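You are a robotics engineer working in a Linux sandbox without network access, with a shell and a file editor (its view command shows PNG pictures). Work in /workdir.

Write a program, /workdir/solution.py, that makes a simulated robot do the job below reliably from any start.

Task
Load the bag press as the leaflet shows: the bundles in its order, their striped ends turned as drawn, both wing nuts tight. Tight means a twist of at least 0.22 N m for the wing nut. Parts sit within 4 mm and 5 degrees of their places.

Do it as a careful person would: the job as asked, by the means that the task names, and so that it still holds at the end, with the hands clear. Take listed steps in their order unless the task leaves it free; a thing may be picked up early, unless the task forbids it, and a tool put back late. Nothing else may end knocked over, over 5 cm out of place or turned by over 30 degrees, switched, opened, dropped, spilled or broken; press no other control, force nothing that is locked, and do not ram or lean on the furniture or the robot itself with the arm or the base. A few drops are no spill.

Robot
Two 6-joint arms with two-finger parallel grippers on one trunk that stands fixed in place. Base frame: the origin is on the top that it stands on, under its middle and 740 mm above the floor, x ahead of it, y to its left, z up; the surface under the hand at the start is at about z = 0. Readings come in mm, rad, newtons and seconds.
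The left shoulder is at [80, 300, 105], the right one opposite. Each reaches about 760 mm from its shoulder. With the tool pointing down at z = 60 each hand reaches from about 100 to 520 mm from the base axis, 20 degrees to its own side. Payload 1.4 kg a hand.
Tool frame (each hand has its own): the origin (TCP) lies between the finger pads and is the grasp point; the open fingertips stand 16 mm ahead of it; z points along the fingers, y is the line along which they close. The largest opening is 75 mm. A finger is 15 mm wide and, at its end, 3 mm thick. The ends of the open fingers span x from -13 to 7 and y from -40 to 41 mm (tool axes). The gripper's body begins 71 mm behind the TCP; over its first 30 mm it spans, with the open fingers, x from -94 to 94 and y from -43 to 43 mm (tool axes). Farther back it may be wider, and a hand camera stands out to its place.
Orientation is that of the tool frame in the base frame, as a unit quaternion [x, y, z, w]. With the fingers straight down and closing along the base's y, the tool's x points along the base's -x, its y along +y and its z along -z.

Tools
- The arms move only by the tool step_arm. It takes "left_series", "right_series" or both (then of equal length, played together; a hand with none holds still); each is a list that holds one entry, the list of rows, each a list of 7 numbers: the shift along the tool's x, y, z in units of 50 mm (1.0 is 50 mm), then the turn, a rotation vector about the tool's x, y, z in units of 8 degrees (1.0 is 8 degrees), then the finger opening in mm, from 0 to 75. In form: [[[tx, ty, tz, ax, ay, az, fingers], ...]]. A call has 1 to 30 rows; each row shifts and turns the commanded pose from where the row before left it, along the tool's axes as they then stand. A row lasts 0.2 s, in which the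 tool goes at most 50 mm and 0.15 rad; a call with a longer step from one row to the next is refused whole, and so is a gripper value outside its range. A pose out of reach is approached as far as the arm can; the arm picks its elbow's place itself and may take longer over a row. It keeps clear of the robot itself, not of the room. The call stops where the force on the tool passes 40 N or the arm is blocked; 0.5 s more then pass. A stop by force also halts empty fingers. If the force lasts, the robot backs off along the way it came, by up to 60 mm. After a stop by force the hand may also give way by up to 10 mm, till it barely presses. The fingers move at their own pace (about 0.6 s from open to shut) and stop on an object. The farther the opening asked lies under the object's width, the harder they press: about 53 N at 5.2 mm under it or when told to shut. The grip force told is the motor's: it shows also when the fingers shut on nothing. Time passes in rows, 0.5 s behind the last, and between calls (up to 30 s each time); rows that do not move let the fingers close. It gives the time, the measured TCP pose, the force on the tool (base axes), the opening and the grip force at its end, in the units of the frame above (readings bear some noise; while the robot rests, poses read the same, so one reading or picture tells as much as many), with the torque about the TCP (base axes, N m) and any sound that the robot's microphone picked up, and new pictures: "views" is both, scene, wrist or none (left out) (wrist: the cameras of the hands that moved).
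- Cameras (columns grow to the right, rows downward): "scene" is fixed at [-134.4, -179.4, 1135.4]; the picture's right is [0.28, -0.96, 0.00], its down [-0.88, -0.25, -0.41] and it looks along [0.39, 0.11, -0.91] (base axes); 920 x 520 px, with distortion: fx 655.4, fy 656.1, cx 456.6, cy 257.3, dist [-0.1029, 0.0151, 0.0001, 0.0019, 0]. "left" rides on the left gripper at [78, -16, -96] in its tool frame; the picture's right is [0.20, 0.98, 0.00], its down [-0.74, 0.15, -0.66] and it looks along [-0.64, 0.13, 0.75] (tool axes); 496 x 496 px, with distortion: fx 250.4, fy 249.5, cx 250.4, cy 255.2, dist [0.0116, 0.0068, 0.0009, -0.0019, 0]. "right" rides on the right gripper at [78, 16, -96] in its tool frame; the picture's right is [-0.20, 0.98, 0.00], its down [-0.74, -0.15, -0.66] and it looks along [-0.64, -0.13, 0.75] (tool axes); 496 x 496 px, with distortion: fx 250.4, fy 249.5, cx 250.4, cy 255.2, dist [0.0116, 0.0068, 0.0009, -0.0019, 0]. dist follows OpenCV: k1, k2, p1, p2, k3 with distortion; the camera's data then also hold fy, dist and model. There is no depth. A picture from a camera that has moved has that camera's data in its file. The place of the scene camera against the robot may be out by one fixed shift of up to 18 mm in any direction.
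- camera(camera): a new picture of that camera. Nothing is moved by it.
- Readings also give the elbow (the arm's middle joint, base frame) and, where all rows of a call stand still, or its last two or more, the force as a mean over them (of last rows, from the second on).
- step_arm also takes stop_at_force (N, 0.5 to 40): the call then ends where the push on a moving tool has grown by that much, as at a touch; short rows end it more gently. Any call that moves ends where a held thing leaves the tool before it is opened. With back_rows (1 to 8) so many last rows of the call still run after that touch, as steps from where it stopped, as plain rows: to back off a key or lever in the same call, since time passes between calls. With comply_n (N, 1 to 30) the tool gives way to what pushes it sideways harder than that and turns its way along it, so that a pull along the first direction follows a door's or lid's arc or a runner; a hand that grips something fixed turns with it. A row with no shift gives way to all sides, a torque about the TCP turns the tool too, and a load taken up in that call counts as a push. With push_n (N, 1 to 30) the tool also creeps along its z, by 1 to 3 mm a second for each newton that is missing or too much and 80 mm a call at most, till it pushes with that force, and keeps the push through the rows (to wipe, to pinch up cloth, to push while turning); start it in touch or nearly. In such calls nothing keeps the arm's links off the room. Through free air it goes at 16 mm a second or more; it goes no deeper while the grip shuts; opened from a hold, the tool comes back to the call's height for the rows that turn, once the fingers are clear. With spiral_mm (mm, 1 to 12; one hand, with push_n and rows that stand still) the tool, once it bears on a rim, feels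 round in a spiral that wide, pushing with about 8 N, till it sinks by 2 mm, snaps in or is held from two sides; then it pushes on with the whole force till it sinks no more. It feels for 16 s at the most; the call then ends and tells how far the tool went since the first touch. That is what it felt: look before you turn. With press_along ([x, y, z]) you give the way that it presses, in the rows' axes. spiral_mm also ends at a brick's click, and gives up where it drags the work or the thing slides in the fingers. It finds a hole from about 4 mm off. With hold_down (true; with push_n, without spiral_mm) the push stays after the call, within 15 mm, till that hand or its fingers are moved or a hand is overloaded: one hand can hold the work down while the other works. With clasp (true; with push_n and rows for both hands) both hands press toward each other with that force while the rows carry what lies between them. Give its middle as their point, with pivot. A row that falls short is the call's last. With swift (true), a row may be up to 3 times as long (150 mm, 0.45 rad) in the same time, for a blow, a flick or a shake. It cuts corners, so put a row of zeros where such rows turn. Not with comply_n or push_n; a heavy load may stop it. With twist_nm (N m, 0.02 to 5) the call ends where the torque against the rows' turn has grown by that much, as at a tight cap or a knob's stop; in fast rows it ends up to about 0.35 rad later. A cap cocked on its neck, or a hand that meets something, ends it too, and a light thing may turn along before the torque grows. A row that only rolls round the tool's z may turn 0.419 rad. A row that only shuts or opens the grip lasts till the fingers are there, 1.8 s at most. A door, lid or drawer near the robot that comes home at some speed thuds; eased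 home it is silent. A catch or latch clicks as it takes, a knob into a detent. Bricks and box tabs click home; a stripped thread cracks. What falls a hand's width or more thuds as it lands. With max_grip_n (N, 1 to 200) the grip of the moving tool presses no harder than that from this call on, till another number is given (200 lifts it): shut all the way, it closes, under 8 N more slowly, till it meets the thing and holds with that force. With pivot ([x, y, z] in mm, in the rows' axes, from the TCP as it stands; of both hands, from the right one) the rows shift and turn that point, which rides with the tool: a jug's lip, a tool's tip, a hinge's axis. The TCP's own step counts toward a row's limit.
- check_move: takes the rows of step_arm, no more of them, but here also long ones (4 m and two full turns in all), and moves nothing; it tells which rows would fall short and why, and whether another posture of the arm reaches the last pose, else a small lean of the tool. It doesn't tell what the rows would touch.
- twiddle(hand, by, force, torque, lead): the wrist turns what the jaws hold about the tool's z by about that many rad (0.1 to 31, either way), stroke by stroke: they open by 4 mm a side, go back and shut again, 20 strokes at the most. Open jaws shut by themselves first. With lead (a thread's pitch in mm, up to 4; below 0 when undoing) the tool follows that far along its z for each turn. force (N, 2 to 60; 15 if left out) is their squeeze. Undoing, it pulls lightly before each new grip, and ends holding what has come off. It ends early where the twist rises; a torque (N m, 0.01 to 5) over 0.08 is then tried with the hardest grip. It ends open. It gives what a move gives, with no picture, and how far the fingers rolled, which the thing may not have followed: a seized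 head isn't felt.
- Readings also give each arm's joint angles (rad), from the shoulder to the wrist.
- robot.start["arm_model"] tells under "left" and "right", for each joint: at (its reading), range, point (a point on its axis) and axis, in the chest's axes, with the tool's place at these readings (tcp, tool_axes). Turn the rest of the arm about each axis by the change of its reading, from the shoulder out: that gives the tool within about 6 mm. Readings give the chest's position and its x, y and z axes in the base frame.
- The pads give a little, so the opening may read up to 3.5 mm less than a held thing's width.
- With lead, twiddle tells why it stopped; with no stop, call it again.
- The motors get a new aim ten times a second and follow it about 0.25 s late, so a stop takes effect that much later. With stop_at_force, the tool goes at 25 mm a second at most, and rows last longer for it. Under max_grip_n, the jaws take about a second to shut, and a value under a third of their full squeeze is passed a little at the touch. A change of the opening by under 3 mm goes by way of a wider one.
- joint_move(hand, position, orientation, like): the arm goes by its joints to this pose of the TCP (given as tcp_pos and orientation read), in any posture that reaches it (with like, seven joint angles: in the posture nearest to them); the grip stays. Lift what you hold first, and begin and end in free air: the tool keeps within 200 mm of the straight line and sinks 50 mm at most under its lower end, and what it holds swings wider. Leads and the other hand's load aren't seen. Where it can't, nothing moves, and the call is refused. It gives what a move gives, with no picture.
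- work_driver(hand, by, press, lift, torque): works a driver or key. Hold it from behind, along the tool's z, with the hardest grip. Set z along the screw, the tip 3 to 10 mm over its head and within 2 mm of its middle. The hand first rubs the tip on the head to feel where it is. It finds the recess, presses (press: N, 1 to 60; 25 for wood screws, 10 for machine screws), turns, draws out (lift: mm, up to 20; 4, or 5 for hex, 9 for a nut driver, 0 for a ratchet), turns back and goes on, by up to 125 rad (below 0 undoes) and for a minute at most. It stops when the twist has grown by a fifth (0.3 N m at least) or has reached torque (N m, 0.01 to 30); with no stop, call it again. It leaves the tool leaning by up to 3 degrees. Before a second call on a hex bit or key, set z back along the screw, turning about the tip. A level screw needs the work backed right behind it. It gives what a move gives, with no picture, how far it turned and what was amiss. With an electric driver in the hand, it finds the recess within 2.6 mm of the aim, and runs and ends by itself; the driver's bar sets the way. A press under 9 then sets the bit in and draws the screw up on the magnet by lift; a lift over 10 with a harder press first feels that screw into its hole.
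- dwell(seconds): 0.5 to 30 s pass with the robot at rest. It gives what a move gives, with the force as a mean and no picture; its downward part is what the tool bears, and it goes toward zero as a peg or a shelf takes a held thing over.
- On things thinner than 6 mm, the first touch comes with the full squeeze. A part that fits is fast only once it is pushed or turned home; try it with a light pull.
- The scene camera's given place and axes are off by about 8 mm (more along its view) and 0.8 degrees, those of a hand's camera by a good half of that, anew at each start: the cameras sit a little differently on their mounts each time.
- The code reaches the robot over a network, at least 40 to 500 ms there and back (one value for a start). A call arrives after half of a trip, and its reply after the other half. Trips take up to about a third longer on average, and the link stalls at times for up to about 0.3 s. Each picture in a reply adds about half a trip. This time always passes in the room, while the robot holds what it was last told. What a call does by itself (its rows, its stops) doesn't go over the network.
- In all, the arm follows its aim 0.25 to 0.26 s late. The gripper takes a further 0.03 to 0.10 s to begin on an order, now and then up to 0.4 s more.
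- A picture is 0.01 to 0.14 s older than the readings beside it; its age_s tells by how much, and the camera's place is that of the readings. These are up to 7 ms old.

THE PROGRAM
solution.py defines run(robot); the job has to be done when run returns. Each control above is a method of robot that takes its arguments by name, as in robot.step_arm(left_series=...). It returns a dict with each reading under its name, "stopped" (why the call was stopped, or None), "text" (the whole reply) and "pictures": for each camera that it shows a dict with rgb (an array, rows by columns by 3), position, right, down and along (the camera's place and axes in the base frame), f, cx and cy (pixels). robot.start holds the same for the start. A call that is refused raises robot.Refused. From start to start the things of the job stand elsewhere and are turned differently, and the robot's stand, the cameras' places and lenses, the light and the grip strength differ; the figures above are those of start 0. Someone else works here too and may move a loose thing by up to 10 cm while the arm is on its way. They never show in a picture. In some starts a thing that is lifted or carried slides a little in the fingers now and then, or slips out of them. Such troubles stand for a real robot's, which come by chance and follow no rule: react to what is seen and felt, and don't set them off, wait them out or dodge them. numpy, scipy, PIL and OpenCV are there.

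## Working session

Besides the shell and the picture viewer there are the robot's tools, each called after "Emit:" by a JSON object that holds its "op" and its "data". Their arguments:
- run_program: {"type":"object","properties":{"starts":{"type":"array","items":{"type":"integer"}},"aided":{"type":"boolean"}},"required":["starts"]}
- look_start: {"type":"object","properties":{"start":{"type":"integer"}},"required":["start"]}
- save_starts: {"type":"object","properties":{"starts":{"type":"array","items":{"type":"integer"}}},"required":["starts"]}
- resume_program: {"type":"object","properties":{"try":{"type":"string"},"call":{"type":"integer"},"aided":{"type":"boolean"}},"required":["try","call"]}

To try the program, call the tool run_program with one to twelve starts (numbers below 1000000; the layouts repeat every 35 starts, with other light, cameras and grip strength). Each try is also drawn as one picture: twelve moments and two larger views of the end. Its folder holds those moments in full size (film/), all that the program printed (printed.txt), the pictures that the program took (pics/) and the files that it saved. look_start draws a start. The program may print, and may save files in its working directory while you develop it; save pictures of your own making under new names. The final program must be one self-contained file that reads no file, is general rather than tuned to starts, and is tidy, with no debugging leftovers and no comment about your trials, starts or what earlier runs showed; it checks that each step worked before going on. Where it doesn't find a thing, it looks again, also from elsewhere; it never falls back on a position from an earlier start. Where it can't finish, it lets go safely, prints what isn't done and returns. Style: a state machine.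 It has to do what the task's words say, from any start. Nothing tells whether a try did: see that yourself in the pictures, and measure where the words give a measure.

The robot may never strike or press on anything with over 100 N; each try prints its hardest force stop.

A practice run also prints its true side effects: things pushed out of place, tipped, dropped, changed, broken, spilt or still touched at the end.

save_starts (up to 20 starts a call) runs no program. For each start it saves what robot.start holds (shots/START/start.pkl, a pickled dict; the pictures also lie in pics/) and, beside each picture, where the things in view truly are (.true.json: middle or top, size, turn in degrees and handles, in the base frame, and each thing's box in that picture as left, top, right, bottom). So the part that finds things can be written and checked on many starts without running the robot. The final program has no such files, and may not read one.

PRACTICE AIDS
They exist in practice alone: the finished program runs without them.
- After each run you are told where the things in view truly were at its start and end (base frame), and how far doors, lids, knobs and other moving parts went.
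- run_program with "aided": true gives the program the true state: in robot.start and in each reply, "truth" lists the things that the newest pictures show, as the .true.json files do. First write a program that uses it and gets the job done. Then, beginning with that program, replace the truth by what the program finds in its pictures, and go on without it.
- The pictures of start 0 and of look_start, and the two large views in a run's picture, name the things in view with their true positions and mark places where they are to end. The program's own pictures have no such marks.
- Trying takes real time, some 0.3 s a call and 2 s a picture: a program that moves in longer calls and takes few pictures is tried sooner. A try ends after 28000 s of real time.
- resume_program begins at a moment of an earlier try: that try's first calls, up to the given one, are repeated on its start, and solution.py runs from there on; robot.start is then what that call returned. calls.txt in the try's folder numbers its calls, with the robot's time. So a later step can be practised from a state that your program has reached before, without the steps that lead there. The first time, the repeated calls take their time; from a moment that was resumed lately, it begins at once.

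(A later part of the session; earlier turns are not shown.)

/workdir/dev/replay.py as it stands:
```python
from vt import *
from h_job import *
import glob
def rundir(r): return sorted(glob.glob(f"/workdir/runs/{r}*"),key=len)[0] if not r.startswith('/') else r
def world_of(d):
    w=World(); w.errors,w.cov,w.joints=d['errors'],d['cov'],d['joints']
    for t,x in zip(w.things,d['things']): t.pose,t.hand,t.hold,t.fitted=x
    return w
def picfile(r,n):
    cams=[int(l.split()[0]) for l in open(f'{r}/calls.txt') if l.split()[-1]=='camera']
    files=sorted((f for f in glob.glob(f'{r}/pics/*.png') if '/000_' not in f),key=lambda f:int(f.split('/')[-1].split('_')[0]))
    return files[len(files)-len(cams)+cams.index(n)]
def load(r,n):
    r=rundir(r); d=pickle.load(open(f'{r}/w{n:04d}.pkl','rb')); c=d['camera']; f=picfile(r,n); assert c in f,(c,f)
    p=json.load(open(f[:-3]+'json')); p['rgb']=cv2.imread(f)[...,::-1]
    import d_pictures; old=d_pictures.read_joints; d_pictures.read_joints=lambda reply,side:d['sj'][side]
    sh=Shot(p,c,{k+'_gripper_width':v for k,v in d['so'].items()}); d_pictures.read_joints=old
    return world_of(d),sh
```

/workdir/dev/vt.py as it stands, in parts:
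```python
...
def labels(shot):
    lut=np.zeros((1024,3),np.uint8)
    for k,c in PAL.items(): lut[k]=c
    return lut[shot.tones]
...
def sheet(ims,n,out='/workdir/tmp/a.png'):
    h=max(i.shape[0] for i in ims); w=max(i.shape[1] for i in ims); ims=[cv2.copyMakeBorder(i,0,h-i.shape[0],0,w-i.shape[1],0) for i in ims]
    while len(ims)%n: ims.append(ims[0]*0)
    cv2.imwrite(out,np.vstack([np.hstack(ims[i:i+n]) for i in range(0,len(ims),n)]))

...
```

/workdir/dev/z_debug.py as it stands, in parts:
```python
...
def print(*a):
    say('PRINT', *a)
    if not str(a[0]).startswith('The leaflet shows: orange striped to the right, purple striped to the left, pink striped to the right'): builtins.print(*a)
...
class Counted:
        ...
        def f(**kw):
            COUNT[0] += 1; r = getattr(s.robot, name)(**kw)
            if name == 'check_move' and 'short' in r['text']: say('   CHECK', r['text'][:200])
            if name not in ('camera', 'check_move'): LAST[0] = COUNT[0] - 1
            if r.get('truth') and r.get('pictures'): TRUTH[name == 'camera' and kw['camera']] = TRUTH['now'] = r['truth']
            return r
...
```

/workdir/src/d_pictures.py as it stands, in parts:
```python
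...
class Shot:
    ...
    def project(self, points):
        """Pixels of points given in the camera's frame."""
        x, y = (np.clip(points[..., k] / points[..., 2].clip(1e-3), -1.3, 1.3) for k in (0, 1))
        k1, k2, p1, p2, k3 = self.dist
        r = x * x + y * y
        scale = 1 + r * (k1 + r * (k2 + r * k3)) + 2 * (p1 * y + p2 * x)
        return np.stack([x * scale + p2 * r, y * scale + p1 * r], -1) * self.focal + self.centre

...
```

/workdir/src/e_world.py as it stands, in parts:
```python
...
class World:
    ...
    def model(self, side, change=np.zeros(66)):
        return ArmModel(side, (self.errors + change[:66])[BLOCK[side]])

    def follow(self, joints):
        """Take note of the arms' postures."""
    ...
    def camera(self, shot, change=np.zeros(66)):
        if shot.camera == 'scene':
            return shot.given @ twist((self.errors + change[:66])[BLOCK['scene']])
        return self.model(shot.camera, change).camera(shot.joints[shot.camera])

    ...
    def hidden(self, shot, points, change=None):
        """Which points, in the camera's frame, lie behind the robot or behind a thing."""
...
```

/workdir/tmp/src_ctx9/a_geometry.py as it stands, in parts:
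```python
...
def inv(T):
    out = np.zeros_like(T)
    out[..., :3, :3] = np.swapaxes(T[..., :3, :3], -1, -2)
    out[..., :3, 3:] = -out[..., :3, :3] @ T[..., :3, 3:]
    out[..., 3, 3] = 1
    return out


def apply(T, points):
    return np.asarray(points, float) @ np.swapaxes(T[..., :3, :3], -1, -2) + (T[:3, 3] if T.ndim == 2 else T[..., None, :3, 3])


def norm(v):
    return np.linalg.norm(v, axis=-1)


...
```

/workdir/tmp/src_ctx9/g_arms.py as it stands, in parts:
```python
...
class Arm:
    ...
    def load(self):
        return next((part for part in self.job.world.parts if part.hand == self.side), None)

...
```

```bash
cd /workdir && cat src/f_planning.py
```

```text
from e_world import *
# ------------------------------------------------------------------------------------------
# Planning: which hand takes a part how, and along which way.
# ------------------------------------------------------------------------------------------

ROOMY, LOAD_MARGIN, LOOSE_JOINT, USABLE = 14., 8., 0.14, 0.2
HOVER, ENTRY, HEADROOM, SPARE, OPEN = 55., ROD_TOP + 7, 32., 12., 75.
TIP_HEIGHT = {'bundle': 5., 'board': 2., 'beam': 4., 'sleeve': 12., 'washer': 1.8, 'nut': 2.5}
HUB_TIPS, WING_TIPS, AROUND_WINGS = 4., 7., 68.
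ROOM_TO_LOOK = np.array([600., 640.])
ANY_TURN, HALF_TURN = np.arange(-180, 180, 10) * DEG, np.array([0, np.pi])
SAME_TURNS = {'bundle': np.zeros(1), 'board': HALF_TURN, 'beam': HALF_TURN,
              'sleeve': ANY_TURN, 'washer': ANY_TURN, 'nut': HALF_TURN}
PARKED = {'left': np.array([1.1, -0.3, 1.5, 1.35, 0., 0.]), 'right': np.array([-1.1, -0.3, 1.5, 1.35, 0., 0.])}


def other(side):
    return SIDES[side == 'left']


def free_height(place):
    """The height from which a part that lay at place can be carried off sideways."""
    return ENTRY if on_stack(place) else place[2, 3] + HOVER


def grasp(tip_height, tilt, offset=0.):
    """The tool in a part's frame, facing along x, with the fingertips tip_height over the part's underside."""
    height = tip_height + 16 * np.cos(tilt) + np.maximum(7 * np.sin(tilt), -6 * np.sin(tilt))
    return aim(np.stack([offset - 13 * np.sin(tilt) + np.cos(tilt), 0 * tilt, height], -1), 0., tilt)


def grasps(kind):
    """The ways to hold a part, and what speaks against each."""
    if kind not in LONG:
        turn, tilt = grid([0, -12, 12, -22, 22, 90, 82, 98] if kind == 'nut' else [0], range(-20, 30 if kind == 'washer' else 48, 4)).T * DEG
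        crosswise = turn > 1
        return (spin(2, turn) @ grasp(TIP_HEIGHT[kind] + 4 * crosswise, tilt),
                0.6 * abs(tilt - 12 * DEG) + abs(wrap(turn, np.pi / 2)) + 0.5 * crosswise)
    turn, tilt, offset = grid(HALF_TURN[:2 if kind == 'bundle' else 1], np.arange(-24, 44, 4) * DEG, np.arange(-45, 62, 5)).T
    return spin(2, turn) @ grasp(TIP_HEIGHT[kind], tilt, offset), 0.3 * abs(tilt) + abs(offset) / 200


def awkward_grasps(kind):
    """Holds that only serve to fetch a part out of a tight spot: askew, off its middle, steep, high or rolled."""
    if kind in LONG:
        turn, tilt, offset, skew = grid(HALF_TURN, np.arange(20, 48, 4) * DEG, np.arange(-45, 46, 15), pair(20 * DEG)).T
        return spin(2, turn) @ flat(offset, 0, skew) @ grasp(TIP_HEIGHT[kind], tilt), 0.3 * tilt + abs(offset) / 200
    tall = kind == 'sleeve'
    tilt, offset, roll = grid(np.arange(-20, 56, 4) * DEG, (-3.5, 0, 3.5), np.arange(-tall, 1 + tall) * 10 * DEG).T
    return grasp(TIP_HEIGHT[kind] + 7 * tall, tilt, offset) @ spin(0, roll), 0.3 * abs(tilt) + abs(offset) / 20 + abs(roll)


def span(kind, hold):
    """How wide the part is between the fingers."""
    askew = abs(hold[..., 0, 1])
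    return np.where((kind == 'nut') & (askew > 0.7), LENGTH[kind], WIDTH[kind] + 8 * (kind in LONG) * (askew > 0.25))


class Space:
    """The room that one arm has while the other is parked.  Postures near those in balked are avoided."""

    def __init__(self, world, side, without=None, balked=()):
        self.side, self.model, self.press = side, world.model(side), world.press
        self.balked = [q for owner, q in balked if owner == side]
        parked = body_of(other(side), world.model(other(side)).frames(PARKED[other(side)]), OPEN)
        self.obstacles = [(None, *item) for item in TRUNK + parked]
        self.obstacles += [(thing, *item) for thing in world.things if thing is not without and not thing.hand for item in thing.bulk()]
        self.middles = np.array([apply(T, solid.middle) for _, T, solid in self.obstacles])
        self.radii = np.array([solid.radius for _, _, solid in self.obstacles])

    def clearance(self, q, opening, load=None, support=None):
        """The least gap at each posture.  load is a part in the hand.
        support is what the fingertips may come close to, 'table' or 'stack'; without it the arm keeps well over the table."""
        frames = self.model.frames(q)
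        body = body_of(self.side, frames, opening)
        tips = [solid for _, solid in FINGER_BULK[:2]] if support else []
        if load:
            body += [(frames[-1] @ inv(load.hold), solid) for solid in BULK[load.kind]]
        gaps = np.full(len(q), 2 * ROOMY)
        for i, (T, solid) in enumerate(body):
            excuse, margin = ROOMY * (solid in tips), LOAD_MARGIN * bool(load and i == len(body) - 1)
            gaps = np.minimum(gaps, apply(T, solid.corners)[..., 2].min(1) + excuse - (0 if support or i == 0 else PRESS_TOP))
            apart = norm(apply(T, solid.middle[None]) - self.middles).min(0) - self.radii - solid.radius
            for k in np.flatnonzero(apart < 2 * ROOMY + margin):
                thing, U, obstacle = self.obstacles[k]
                if thing or i > 0 or norm(U[:3, 3] - FOOT[self.side][:3, 3]) > 1:
                    kept = margin + (-excuse * (thing.fitted and support == 'stack') if thing else 2)
                    gaps = np.minimum(gaps, separation(T, solid, U, obstacle, 2 * ROOMY + max(kept, 0)) - kept)
            if i > 2:
                gaps = np.minimum(gaps, separation(T, solid, frames[0], LINK_BULK[0], 2 * ROOMY))
        return gaps

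    def rate(self, tools, way, opening, support):
        """How well the arm reaches each tool pose along the shifts of way: from 0 (not at all) to 1."""
        q = self.model.joints(way[:, None] @ tools.reshape(-1, 4, 4))
        opening = np.broadcast_to(opening, tools.shape[:-2]).ravel()
        quality = np.minimum(slack(q).min(0) / LOOSE_JOINT, 1)
        for balked in self.balked:
            quality[(sweep(q - balked) < 60).any(0)] = 0
        for postures in q:
            live = quality > USABLE
            if live.any():
                quality[live] = np.minimum(quality[live], self.clearance(postures[live], opening[live], support=support) / ROOMY)
        return np.where(quality > USABLE, quality, 0).reshape(tools.shape[:-2])

    def route(self, start, goal, opening, load=None, leeway=1.):
        """Postures that lead from start to goal, or None.  They come closer to things than either end does by leeway at most."""
        ends = self.clearance(np.array([start, goal]), opening, load)
        rng = np.random.default_rng(0)
        raised = [self.model.upward(q, height)[-1] for q in (start, goal) for height in (15, 35, 70, 130)]
        nodes = np.array([start, goal, PARKED[self.side], *(q for q in raised if slack(q) > 0)])
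        known = {}

        def free(i, j):
            if (i, j) not in known:
                q = np.linspace(nodes[i], nodes[j], int(sweep(nodes[j] - nodes[i]) / 14) + 2)
                wanted = np.min([ends[k] - leeway + sweep(q - nodes[k]) / (8 * leeway) for k in (0, 1)], 0).clip(max=ROOMY)
                known[i, j] = (self.clearance(q, opening, load) >= wanted).all()
            return known[i, j]

        for spread in (0., 0.15, 0.3, 0.5):
            share = rng.uniform(-0.3, 1.3, (120 if spread else 0, 1)).clip(0, 1)
            extra = start + (goal - start) * share + spread * rng.normal([0, -0.7, -0.7, 0, 0, 0], 1, (len(share), 6))
            extra = extra[slack(extra) > 0.05]
            if len(extra):
                nodes = np.vstack([nodes, extra[self.clearance(extra, opening, load) >= 2 * ROOMY - 1]])
            cost = sweep(nodes[:, None] - nodes) + 60
            for _ in range(60):
                for edge in (edge for edge in known if not known[edge]):
                    cost[edge] = np.inf
                before, path = dijkstra(cost, indices=0, return_predecessors=True)[1], [1]
                while path[0] > 0:
                    path.insert(0, before[path[0]])
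                if path[0] < 0:
                    break
                if all(free(i, j) for i, j in zip(path, path[1:])):
                    return nodes[path[1:]]
        return None

    def way_off(self, part, opening):
        """The sideways shift that frees a part, just gripped, from what lies close beside it or over it."""
        distances = np.arange(0, 49, 6.)
        shifts = shift(*(distances[:, None, None] * circle(1, n=12)).reshape(-1, 2).T)
        poses = shift(z=8) @ shifts @ part.pose
        q = self.model.joints(shift(z=[[0], [HOVER - 8]]) @ poses @ part.hold)
        gaps = np.array([np.minimum(self.clearance(np.nan_to_num(q[0]), opening, support='stack'), 7)]
                        + [separation(poses, BULK[part.kind][0], U, obstacle, 7) for _, U, obstacle in self.obstacles])
        no_closer = (gaps >= np.minimum(gaps[:, :1], 3) - 0.5).all(0) & (slack(q).min(0) > 0.02)
        passable = np.logical_and.accumulate(no_closer.reshape(len(distances), -1)).ravel()
        merit = gaps.min(0) + 10 * (gaps.min(0) > 0) - norm(shifts[:, :2, 3]) / 5
        return shifts[np.where(passable, merit, -np.inf).argmax()]

    def views(self, point, distances):
        """Free postures in which the hand's camera has point in plain sight."""
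        yaw, tilt, roll, distance = grid(ANY_TURN[::2], np.arange(-10, 61, 10) * DEG, [-0.3, 0, 0.3], distances).T
        sight = CAMERA[self.side][:3, 3] + distance[:, None] * [-0.3, 0, 0.954]
        tools = aim(point, yaw, tilt, roll) @ shift(*-sight.T)
        q = self.model.joints(tools)
        q = q[(slack(q) > LOOSE_JOINT) & (abs(tools[:, :2, 3]) < ROOM_TO_LOOK).all(1)]
        q = q[self.clearance(q, OPEN) >= 2 * ROOMY - 1] if len(q) else q
        eyes, free = self.model.camera(q)[:, :3, 3], np.ones(len(q), bool)
        for _, T, solid in self.obstacles:
            if solid.distance(apply(inv(T), point)) > 1:
                free &= ~solid.hides(apply(inv(T), point), apply(inv(T), eyes))
        return q[free]


class Carry:
    """One part's journey: by which hand, held how, to which pose, and whether that is its seat.
    Near the rods' tops the part may be rolled about its length."""

    def __init__(self, space, hold, goal, roll=0., final=True):
        self.side, self.press, self.hold, self.roll, self.final = space.side, space.press, hold, roll, final
        self.place, self.top = inv(self.press.pose) @ goal if final else goal, free_height(goal)

    @property
    def goal(self):
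        return self.press.pose @ self.place if self.final else self.place

    def at(self, heights):
        """The part's poses with its underside at these heights over its goal."""
        return way_in(self.goal, self.roll, heights) @ self.goal


def way_in(goal, roll, heights):
    """The shifts of goal that bring it to these heights."""
    heights = np.asarray(heights, float)
    rolls = roll * np.clip(1 - (ENTRY - heights) / (6 * abs(roll) / DEG + 1), 0, 1)
    return goal @ shift(z=heights - goal[2, 3]) @ spin(0, rolls) @ inv(goal)


def ways_to_seat(space, kind, seat, holds):
    """For each hold: its quality at the seat and the best carry with it."""
    goals = seat @ spin(2, ANY_TURN if kind == 'nut' else SAME_TURNS[kind])
    middle = max(ENTRY - 48, seat[2, 3])
    heights = np.unique(np.r_[np.linspace(seat[2, 3], middle, 4), np.linspace(middle, ENTRY, 5)])
    best = [(0., None)] * len(holds)
    for roll in np.array([0, 4, -4, 7, -7, 10, -10] if kind in LONG else [0]) * DEG:
        quality = space.rate(goals[:, None] @ holds, way_in(seat, roll, heights), span(kind, holds) + SPARE, 'stack')
        quality *= 1 - 3.5 * abs(roll)
        if kind == 'nut':
            quality = np.minimum(quality, 0.25 + 0.75 * np.min([np.roll(quality, k, 0) for k in range(8)], 0))
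        merit = quality + 0.01 * sum(np.roll(quality, k, 0) for k in range(-3, 4)) * (quality > 0)
        for k, i in enumerate(merit.argmax(0)):
            if quality[i, k] > best[k][0]:
                best[k] = quality[i, k], Carry(space, holds[k], goals[i], roll * np.sign(goals[i, :3, 0] @ seat[:3, 0]))
        if quality.max() > 0.6:
            break
    return best


def ways_to_take(space, kind, places, holds):
    """The quality of each hold on a part at each of places, and the turn of the part's frame that gives it."""
    turns = spin(2, SAME_TURNS[kind][::3 if len(places) > 1 and LENGTH[kind] < 50 else 1])
    quality = space.rate((places[:, None] @ turns)[:, :, None] @ holds, shift(z=[0, HOVER]), span(kind, holds) + SPARE,
                         'stack' if on_stack(places[0]) else 'table')
    merit = quality + 0.01 * sum(np.roll(quality, k, 1) for k in range(-3, 4)) * (quality > 0)
    return quality.max(1), turns[merit.argmax(1)]


def free_spots(space, kind, is_bare):
    """Poses on the bare table, not too far from the press, where a part has room all round."""
    yaws = np.arange(0, 360 if kind == 'bundle' else 180 if LENGTH[kind] > 50 else 1, 20) * DEG
    spots = flat(*grid(np.arange(110, 540, 35), np.arange(-560, 561, 35), yaws).T)
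    cover = grid(np.linspace(-1, 1, 9) * (LENGTH[kind] / 2 + 12), np.array([-1, 0, 1]) * (WIDTH[kind] / 2 + 15), [0])
    spots = spots[is_bare(apply(spots, cover)).all(1) & (abs(spots[:, 1, 3] - space.press.pose[1, 3]) < 520)]
    for _, U, obstacle in space.obstacles:
        spots = spots[separation(spots, BULK[kind][0], U, obstacle, 21) > 20]
    return spots


def plan_carry(spaces, part, seat, is_bare):
    """The best carry that brings the part to its seat, or else to a spot from where it can go there; or None."""
    if part.toppled:
        return plan_righting(spaces, part, is_bare)
    holds, faults = grasps(part.kind)
    takes, puts, options = [], [], []
    for side, space in spaces.items():
        (at_start,), (turns,) = ways_to_take(space, part.kind, part.pose[None], holds)
        at_seat = ways_to_seat(space, part.kind, seat, holds)
        for hold, fault, take, turn, (put, carry) in zip(holds, faults, at_start, turns, at_seat):
            if take:
                takes.append((take - 0.3 * fault, side, turn @ hold))
            if put:
                puts.append((put - 0.3 * fault, side, hold))
            if take and put:
                options.append((min(take, put) + 0.3 * put - 0.3 * fault,
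                                Carry(space, turn @ hold, carry.goal @ inv(turn), carry.roll * turn[0, 0])))
    if max([score for score, _, _ in takes], default=0) < 0.3:
        holds, faults = awkward_grasps(part.kind)
        for side, space in spaces.items():
            (at_start,), (turns,) = ways_to_take(space, part.kind, part.pose[None], holds)
            takes += [(take - 0.3 * fault, side, turn @ hold) for hold, fault, take, turn in zip(holds, faults, at_start, turns) if take]
    if takes and puts and max([score for score, _ in options], default=0) < 0.5 * max(score for score, _, _ in puts):
        options += detours(spaces, part, takes, puts, is_bare)
    return max(options, key=lambda option: option[0])[1] if options else None


def detours(spaces, part, takes, puts, is_bare):
    """Carries to a spot on the table, by one of takes, from where one of puts reaches the seat."""
    def best_few(items):
        items = sorted(items, key=lambda item: -item[0])
        return [item for side in SIDES for facing in (-1, 1)
                for item in [item for item in items if item[1] == side and item[2][0, 0] * facing >= 0][:2]]

    spots = free_spots(spaces['left'], part.kind, is_bare)
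    onward = np.zeros(len(spots))
    for score, side, hold in best_few(puts) if len(spots) else []:
        onward = np.maximum(onward, ways_to_take(spaces[side], part.kind, spots, hold[None])[0][:, 0] * score)
    spots, onward, options = spots[onward > 0], onward[onward > 0], []
    for score, side, hold in best_few(takes) if len(spots) else []:
        (quality, turns) = (array[:, 0] for array in ways_to_take(spaces[side], part.kind, spots, hold[None]))
        merit = quality * onward * score - norm(spots[:, :2, 3] - part.pose[:2, 3]) / 5000
        k = np.where(quality > 0, merit, -1).argmax()
        if quality[k]:
            options.append((0.5 * merit[k], Carry(spaces[side], hold, spots[k] @ turns[k], final=False)))
    return options


def plan_righting(spaces, part, is_bare):
    """The carry that sets a toppled part down as nearly upright as a hand can tilt it; or None.
    Its goal is a spot where that hand can tilt far both ways, should the part fall back."""
    under = flat(*apply(part.pose, [0, 0, 16])[:2], yaw_of(part.pose) - 90 * DEG)
    turn, tilt = grid(HALF_TURN, np.arange(-28, 56, 4) * DEG).T
    holds = inv(part.pose) @ under @ spin(2, turn) @ grasp(2.5, tilt)
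    spots, options = np.concatenate(free_spots(spaces['left'], 'nut', is_bare)[:, None] @ spin(2, HALF_TURN)), []
    way, opening = shift(z=[0, HOVER]), span(part.kind, holds[0]) + SPARE
    for space in spaces.values():
        take = space.rate(part.pose @ holds, way, opening, 'table')
        handy = space.rate(spots[:, None] @ grasp(2.5, np.array([-24, 44]) * DEG), way, opening, 'table').min(1)
        handy = spots[np.argsort(norm(spots[:, :3, 3] - under[:3, 3]) - 2000 * handy)[:10]]
        for lean, turn in grid(np.array([10, 20, 30, 45, 60, 90, 115]) * DEG, HALF_TURN):
            leaning = spin(2, turn) @ spin(1, lean - lean_of(part.pose)) @ inv(under) @ part.pose
            goals = handy @ shift(z=-min(apply(leaning, solid.corners)[:, 2].min() for solid in part.looks)) @ leaning
            quality = np.minimum(take, space.rate(goals[:, None] @ holds, way, opening, 'table'))
            if quality.any():
                spot, hold = np.unravel_index(quality.argmax(), quality.shape)
                options.append((0.5 * quality.max() - lean ** 2, Carry(space, holds[hold], goals[spot], final=False)))
    return max(options, key=lambda option: option[0])[1] if options else None


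def plan_drag(spaces, part, is_bare):
    """How shut fingertips on its top can draw a part to a free spot: the hand, its pose on the part and the shift; or None."""
    body, best = apply(part.pose, part.looks[0].corners), (0,)
    middle, (yaw, tilt) = body.mean(0) * [1, 1, 0], grid(ANY_TURN, np.arange(-20, 48, 4) * DEG).T
    for way in sorted(free_spots(spaces['left'], 'washer', is_bare)[:, :3, 3] - middle, key=norm)[:6]:
        tools = shift(*middle + 8 * (part.kind == 'washer') * unit(way)) @ spin(2, yaw) @ grasp(body[:, 2].max(), tilt)
        for side, space in spaces.items():
            merit = space.rate(tools, shift(*np.array([HOVER * UP, 0 * way, way / 2, way]).T), 0, 'table') * (1 - 0.5 * abs(tilt))
            if merit.max() > best[0]:
                best = merit.max(), side, inv(part.pose) @ tools[merit.argmax()], way
    return best[1:] or None


def plan_strokes(spaces, nut):
    """How to turn a nut on its rod the farthest at a time: the hand, its tilt, and its least and greatest yaw."""
    yaws, tilts, best = np.arange(-180, 180, 5) * DEG, np.arange(2, 46, 3) * DEG, (0,)
    tools = flat(*nut.pose[:2, 3], yaws, NUT_HOME) @ grasp(HUB_TIPS + 0 * tilts, tilts)[:, None]
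    way = shift(z=[0, nut.pose[2, 3] - NUT_HOME + WING_TIPS - HUB_TIPS])
    for side, space in spaces.items():
        free = np.minimum(*(space.rate(tools, way, opening, 'stack') for opening in (WIDTH['nut'], AROUND_WINGS))) > 0.45
        for (tilt, row), first in itertools.product(zip(tilts, free), range(len(yaws))):
            count = np.argmin(np.r_[np.roll(row, -first), False])
            if count > best[0]:
                best = count, side, tilt, yaws[first], yaws[first] + (count - 1) * 5 * DEG
    return best[1:] if best[0] > 12 else None
```

```bash
cd /workdir && cat > dev/x25.py <<'E'
from replay import *
r=rundir('046_start1016')
ims=[]
for n in (526,529,536,695,700):
    w,sh=load(r,n)
    c=sh.project(apply(inv(w.camera(sh)),np.array([(244,177,10.)])))[0].astype(int)
    h=20 if sh.camera=='scene' else 60
    im=(255*(np.clip(sh.rgb[...,::-1],0,255)/255)**.7).astype(np.uint8)[max(c[1]-h,0):c[1]+h,max(c[0]-h,0):c[0]+h]
    lb=labels(sh)[max(c[1]-h,0):c[1]+h,max(c[0]-h,0):c[0]+h]
    ims.append(np.vstack([cv2.resize(im,(240,240),interpolation=cv2.INTER_CUBIC),cv2.resize(lb,(240,240),interpolation=0)]))
sheet(ims,5)
E
cd dev && OMP_NUM_THREADS=1 python x25.py; cat ../src/g_arms.py; cat x20.py | head -60
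```

```text
from f_planning import *
# ------------------------------------------------------------------------------------------
# Moving an arm.
# ------------------------------------------------------------------------------------------

FRICTION_LAG = np.array([4, 8, 8, 10, 8, 10]) / 1000
ROW_UNITS = np.repeat([50., 8 * DEG], 3)


class Setback(Exception):
    """Something did not go as planned."""


class Arm:
    """Moves one hand to true poses.  The rows are steps from the last command, so that command is tracked here."""

    def __init__(self, job, side):
        self.job, self.side = job, side
        self.command, self.opening = self.joints, OPEN

    def reading(self, name):
        return self.job.reply[f'{self.side}_{name}']

    @property
    def joints(self):
        return read_joints(self.job.reply, self.side)

    @property
    def model(self):
        return self.job.world.model(self.side)

    @property
    def tool(self):
        return self.model.tool(self.joints)

    @property
    def load(self):
        return next((part for part in self.job.world.parts if part.hand == self.side), None)

    def rows(self, postures):
        """The rows that lead from the command through the postures, as few as may be."""
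        if not slack(np.array(postures)).min() > -0.01:
            raise Setback('a pose is out of reach')
        path = [self.command]
        for goal in postures:
            fine = links(np.linspace(path[-1], goal, 11))[-1]
            steps = inv(fine[:-1]) @ fine[1:]
            speed = np.maximum(norm(steps[:, :3, 3]) / 44, Rotation.from_matrix(steps[:, :3, :3]).magnitude() / 0.135)
            path += [*np.linspace(path[-1], goal, int(10 * speed.max()) + 2)[1:]]
        poses = links(np.array(path))[-1]
        return [(untwist(step) / ROW_UNITS).tolist() + [self.opening] for step in inv(poses[:-1]) @ poses[1:]]

    def may_reach(self, goal):
        """Whether the robot, which keeps clear of its own body, would let the tool go straight to goal."""
        rows = self.rows(self.model.joints(between(self.tool, goal, 15)))
        return 'fall short' not in self.job.robot.check_move(**{self.side + '_series': [rows]})['text']

    def run(self, postures, **options):
        """Pass through the postures.  Only a twist that was asked for may stop the call."""
        rows = self.rows(postures)
        for first in range(0, len(rows), 30):
            reply = self.job.note(self.job.robot.step_arm(**{self.side + '_series': [rows[first:first + 30]]}, **options))
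            if reply['stopped']:
                break
        self.command = postures[-1]
        if reply['stopped'] or np.greater(gap(*links(np.array([self.command, self.joints]))[-1]), (25, 0.2)).any():
            self.command = self.joints
            if not (reply['stopped'] and 'twist_nm' in options):
                raise Setback(reply['stopped'] or 'the arm fell short')
        return reply

    def relax(self):
        """In free air the command lies no farther from the joints than their friction allows."""
        self.command = np.clip(self.command, self.joints - FRICTION_LAG, self.joints + FRICTION_LAG)

    def grip(self, opening):
        if opening != self.opening:
            self.opening = float(opening)
            self.run([self.command] * 4)

    def swing(self, *route):
        """Go straight by the joints from posture to posture, pausing at each."""
        self.relax()
        self.run(np.repeat(route, 2, 0))

    def travel(self, goal):
        """Go to the posture goal, round whatever is in the way."""
        if not slack(goal) > 0:
            raise Setback('a pose is out of reach')
        space = Space(self.job.world, self.side)
        for leeway in (1., 4.):
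            route = space.route(self.joints, goal, self.reading('gripper_width'), self.load, leeway)
            if route is not None:
                return self.swing(*route)
        raise Setback('there is no free way')

    def line(self, *poses, step=15., **options):
        """Go straight from pose to pose."""
        self.relax()
        poses = [self.model.tool(self.command), *poses]
        self.run(self.model.joints(np.vstack([between(A, B, step) for A, B in zip(poses, poses[1:])])), **options)

    def rise(self, height):
        self.relax()
        self.run(self.model.upward(self.command, max(height, 0)))

    def creep(self, poses, within=0.5):
        """Come to the first pose and go on through the others, making up at each for the joints' lag."""
        self.relax()
        goals = self.model.joints(poses)
        for _ in range(6):
            if gap(self.tool, poses[0])[0] < within:
                break
            self.nudge(goals[0] - self.joints)
        for before, goal in zip(goals, goals[1:]):
            self.nudge(goal - before + 0.6 * (before - self.joints))

    def nudge(self, change):
        rows = int(np.nan_to_num(sweep(change)) / 6) + 1
        self.run(np.linspace(self.command, self.command + change, rows + 1)[[*range(1, rows + 1), rows]])

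    def shove(self, motions, **options):
        """Apply each of motions, given in the base frame, to the command as it stands, whatever the hand presses on."""
        return self.run(self.model.joints(motions @ self.model.tool(self.command)), **options)


from replay import *
r=rundir('045_start3'); L=open(r+'/out.txt').read().split('\n')
ns=[int(f[-8:-4]) for f in sorted(glob.glob(r+'/w0*.pkl'))]
for l in L:
    if l.startswith('EXAMINE'):
        n0=int(l.split()[1]); three=[n for n in ns if n>n0][:3]; ws=[load('045_start3',n) for n in three]; w=ws[-1][0]; shots=[s for _,s in ws]
        t=next(t for t in w.parts if t.kind=='nut' and not t.fitted); t.lose(); t.fallen=True; t0=time.process_time()
        sc=[max([w.likeness(shots,t,p,s) for s in shots for m,p in sorted(w.guesses(s,t,0,lie),key=lambda g:-g[0])[:2]],default=0) for lie in t.lies]
        ok=w.find(shots,t); print(n0,l.split('true')[1],np.array(sc),ok and (t.pose[:3,3],round(lean_of(t.pose)/DEG)),round(time.process_time()-t0,1))
```

View /workdir/tmp/a.png

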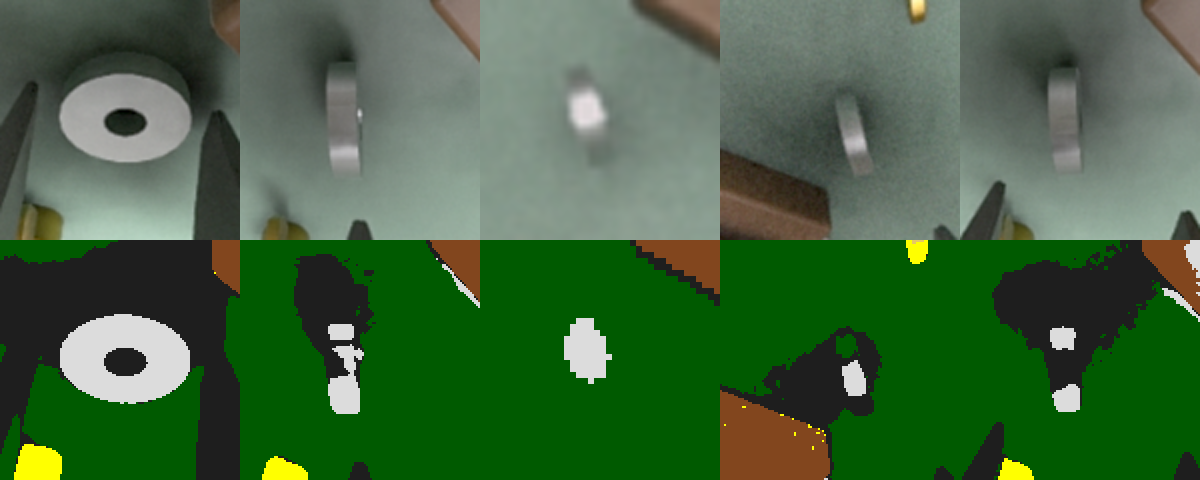

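```bash
cd /workdir && cat > dev/x25.py <<'E'
from replay import *
r=rundir('046_start1016')
ims=[];NS=[]
for n in sorted(int(f[-8:-4]) for f in glob.glob(r+'/w*.pkl')):
    if n<537 or len(ims)>=27: continue
    d=pickle.load(open(f'{r}/w{n:04d}.pkl','rb'))
    if d['camera']=='scene': continue
    w=world_of(d); P=apply(inv(w.model(d['camera']).camera(d['sj'][d['camera']])),np.array([(244,177,16.)]))
    if P[0,2]<50 or norm(P[0,:2])/P[0,2]>0.9 or norm(P)>380: continue
    w,sh=load(r,n); w.follow(sh.joints)
    if w.hidden(sh,P)[0]: continue
    c=sh.project(P)[0].astype(int); h=int(250*36/P[0,2])
    im=(255*(np.clip(sh.rgb[...,::-1],0,255)/255)**.7).astype(np.uint8)[max(c[1]-h,0):c[1]+h,max(c[0]-h,0):c[0]+h]
    lb=labels(sh)[max(c[1]-h,0):c[1]+h,max(c[0]-h,0):c[0]+h]
    x=np.vstack([cv2.resize(im,(130,130),interpolation=cv2.INTER_CUBIC),cv2.resize(lb,(130,130),interpolation=0)]); cv2.putText(x,f'{n} {norm(P):.0f}',(2,12),0,.4,(0,255,255),1)
    ims.append(x); NS.append(n)
sheet(ims,9); print(NS)
E
cd dev && OMP_NUM_THREADS=1 python x25.py
```

```text
Traceback (most recent call last):
  File "/workdir/dev/x25.py", line 15, in <module>
    x=np.vstack([cv2.resize(im,(130,130),interpolation=cv2.INTER_CUBIC),cv2.resize(lb,(130,130),interpolation=0)]); cv2.putText(x,f'{n} {norm(P):.0f}',(2,12),0,.4,(0,255,255),1)
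                                                                                                                                        ^^^^^^^^^^^^^
TypeError: unsupported format string passed to numpy.ndarray.__format__
```

View /workdir/tmp/a.png

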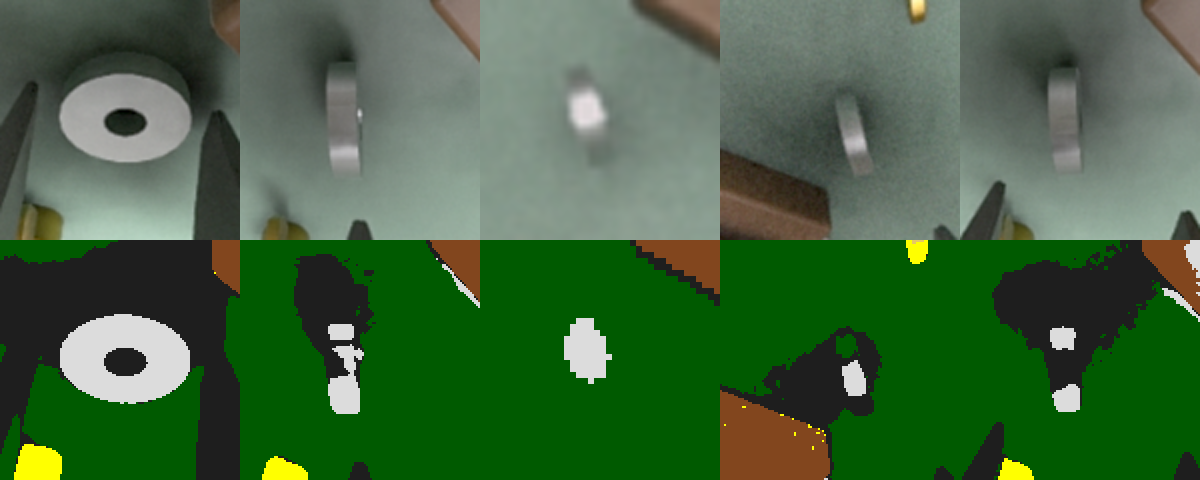

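```bash
cd /workdir/dev && sed -i 's/{norm(P):.0f}/{norm(P)[0]:.0f}/; s/norm(P)>380/norm(P)[0]>380/' x25.py && OMP_NUM_THREADS=1 python x25.py
```

```text
[585, 591, 595, 597, 603, 644, 646, 649, 654, 656, 658, 695, 700, 706, 709, 711, 714, 734, 757, 760, 766, 769, 771, 807, 809, 812, 815]
```

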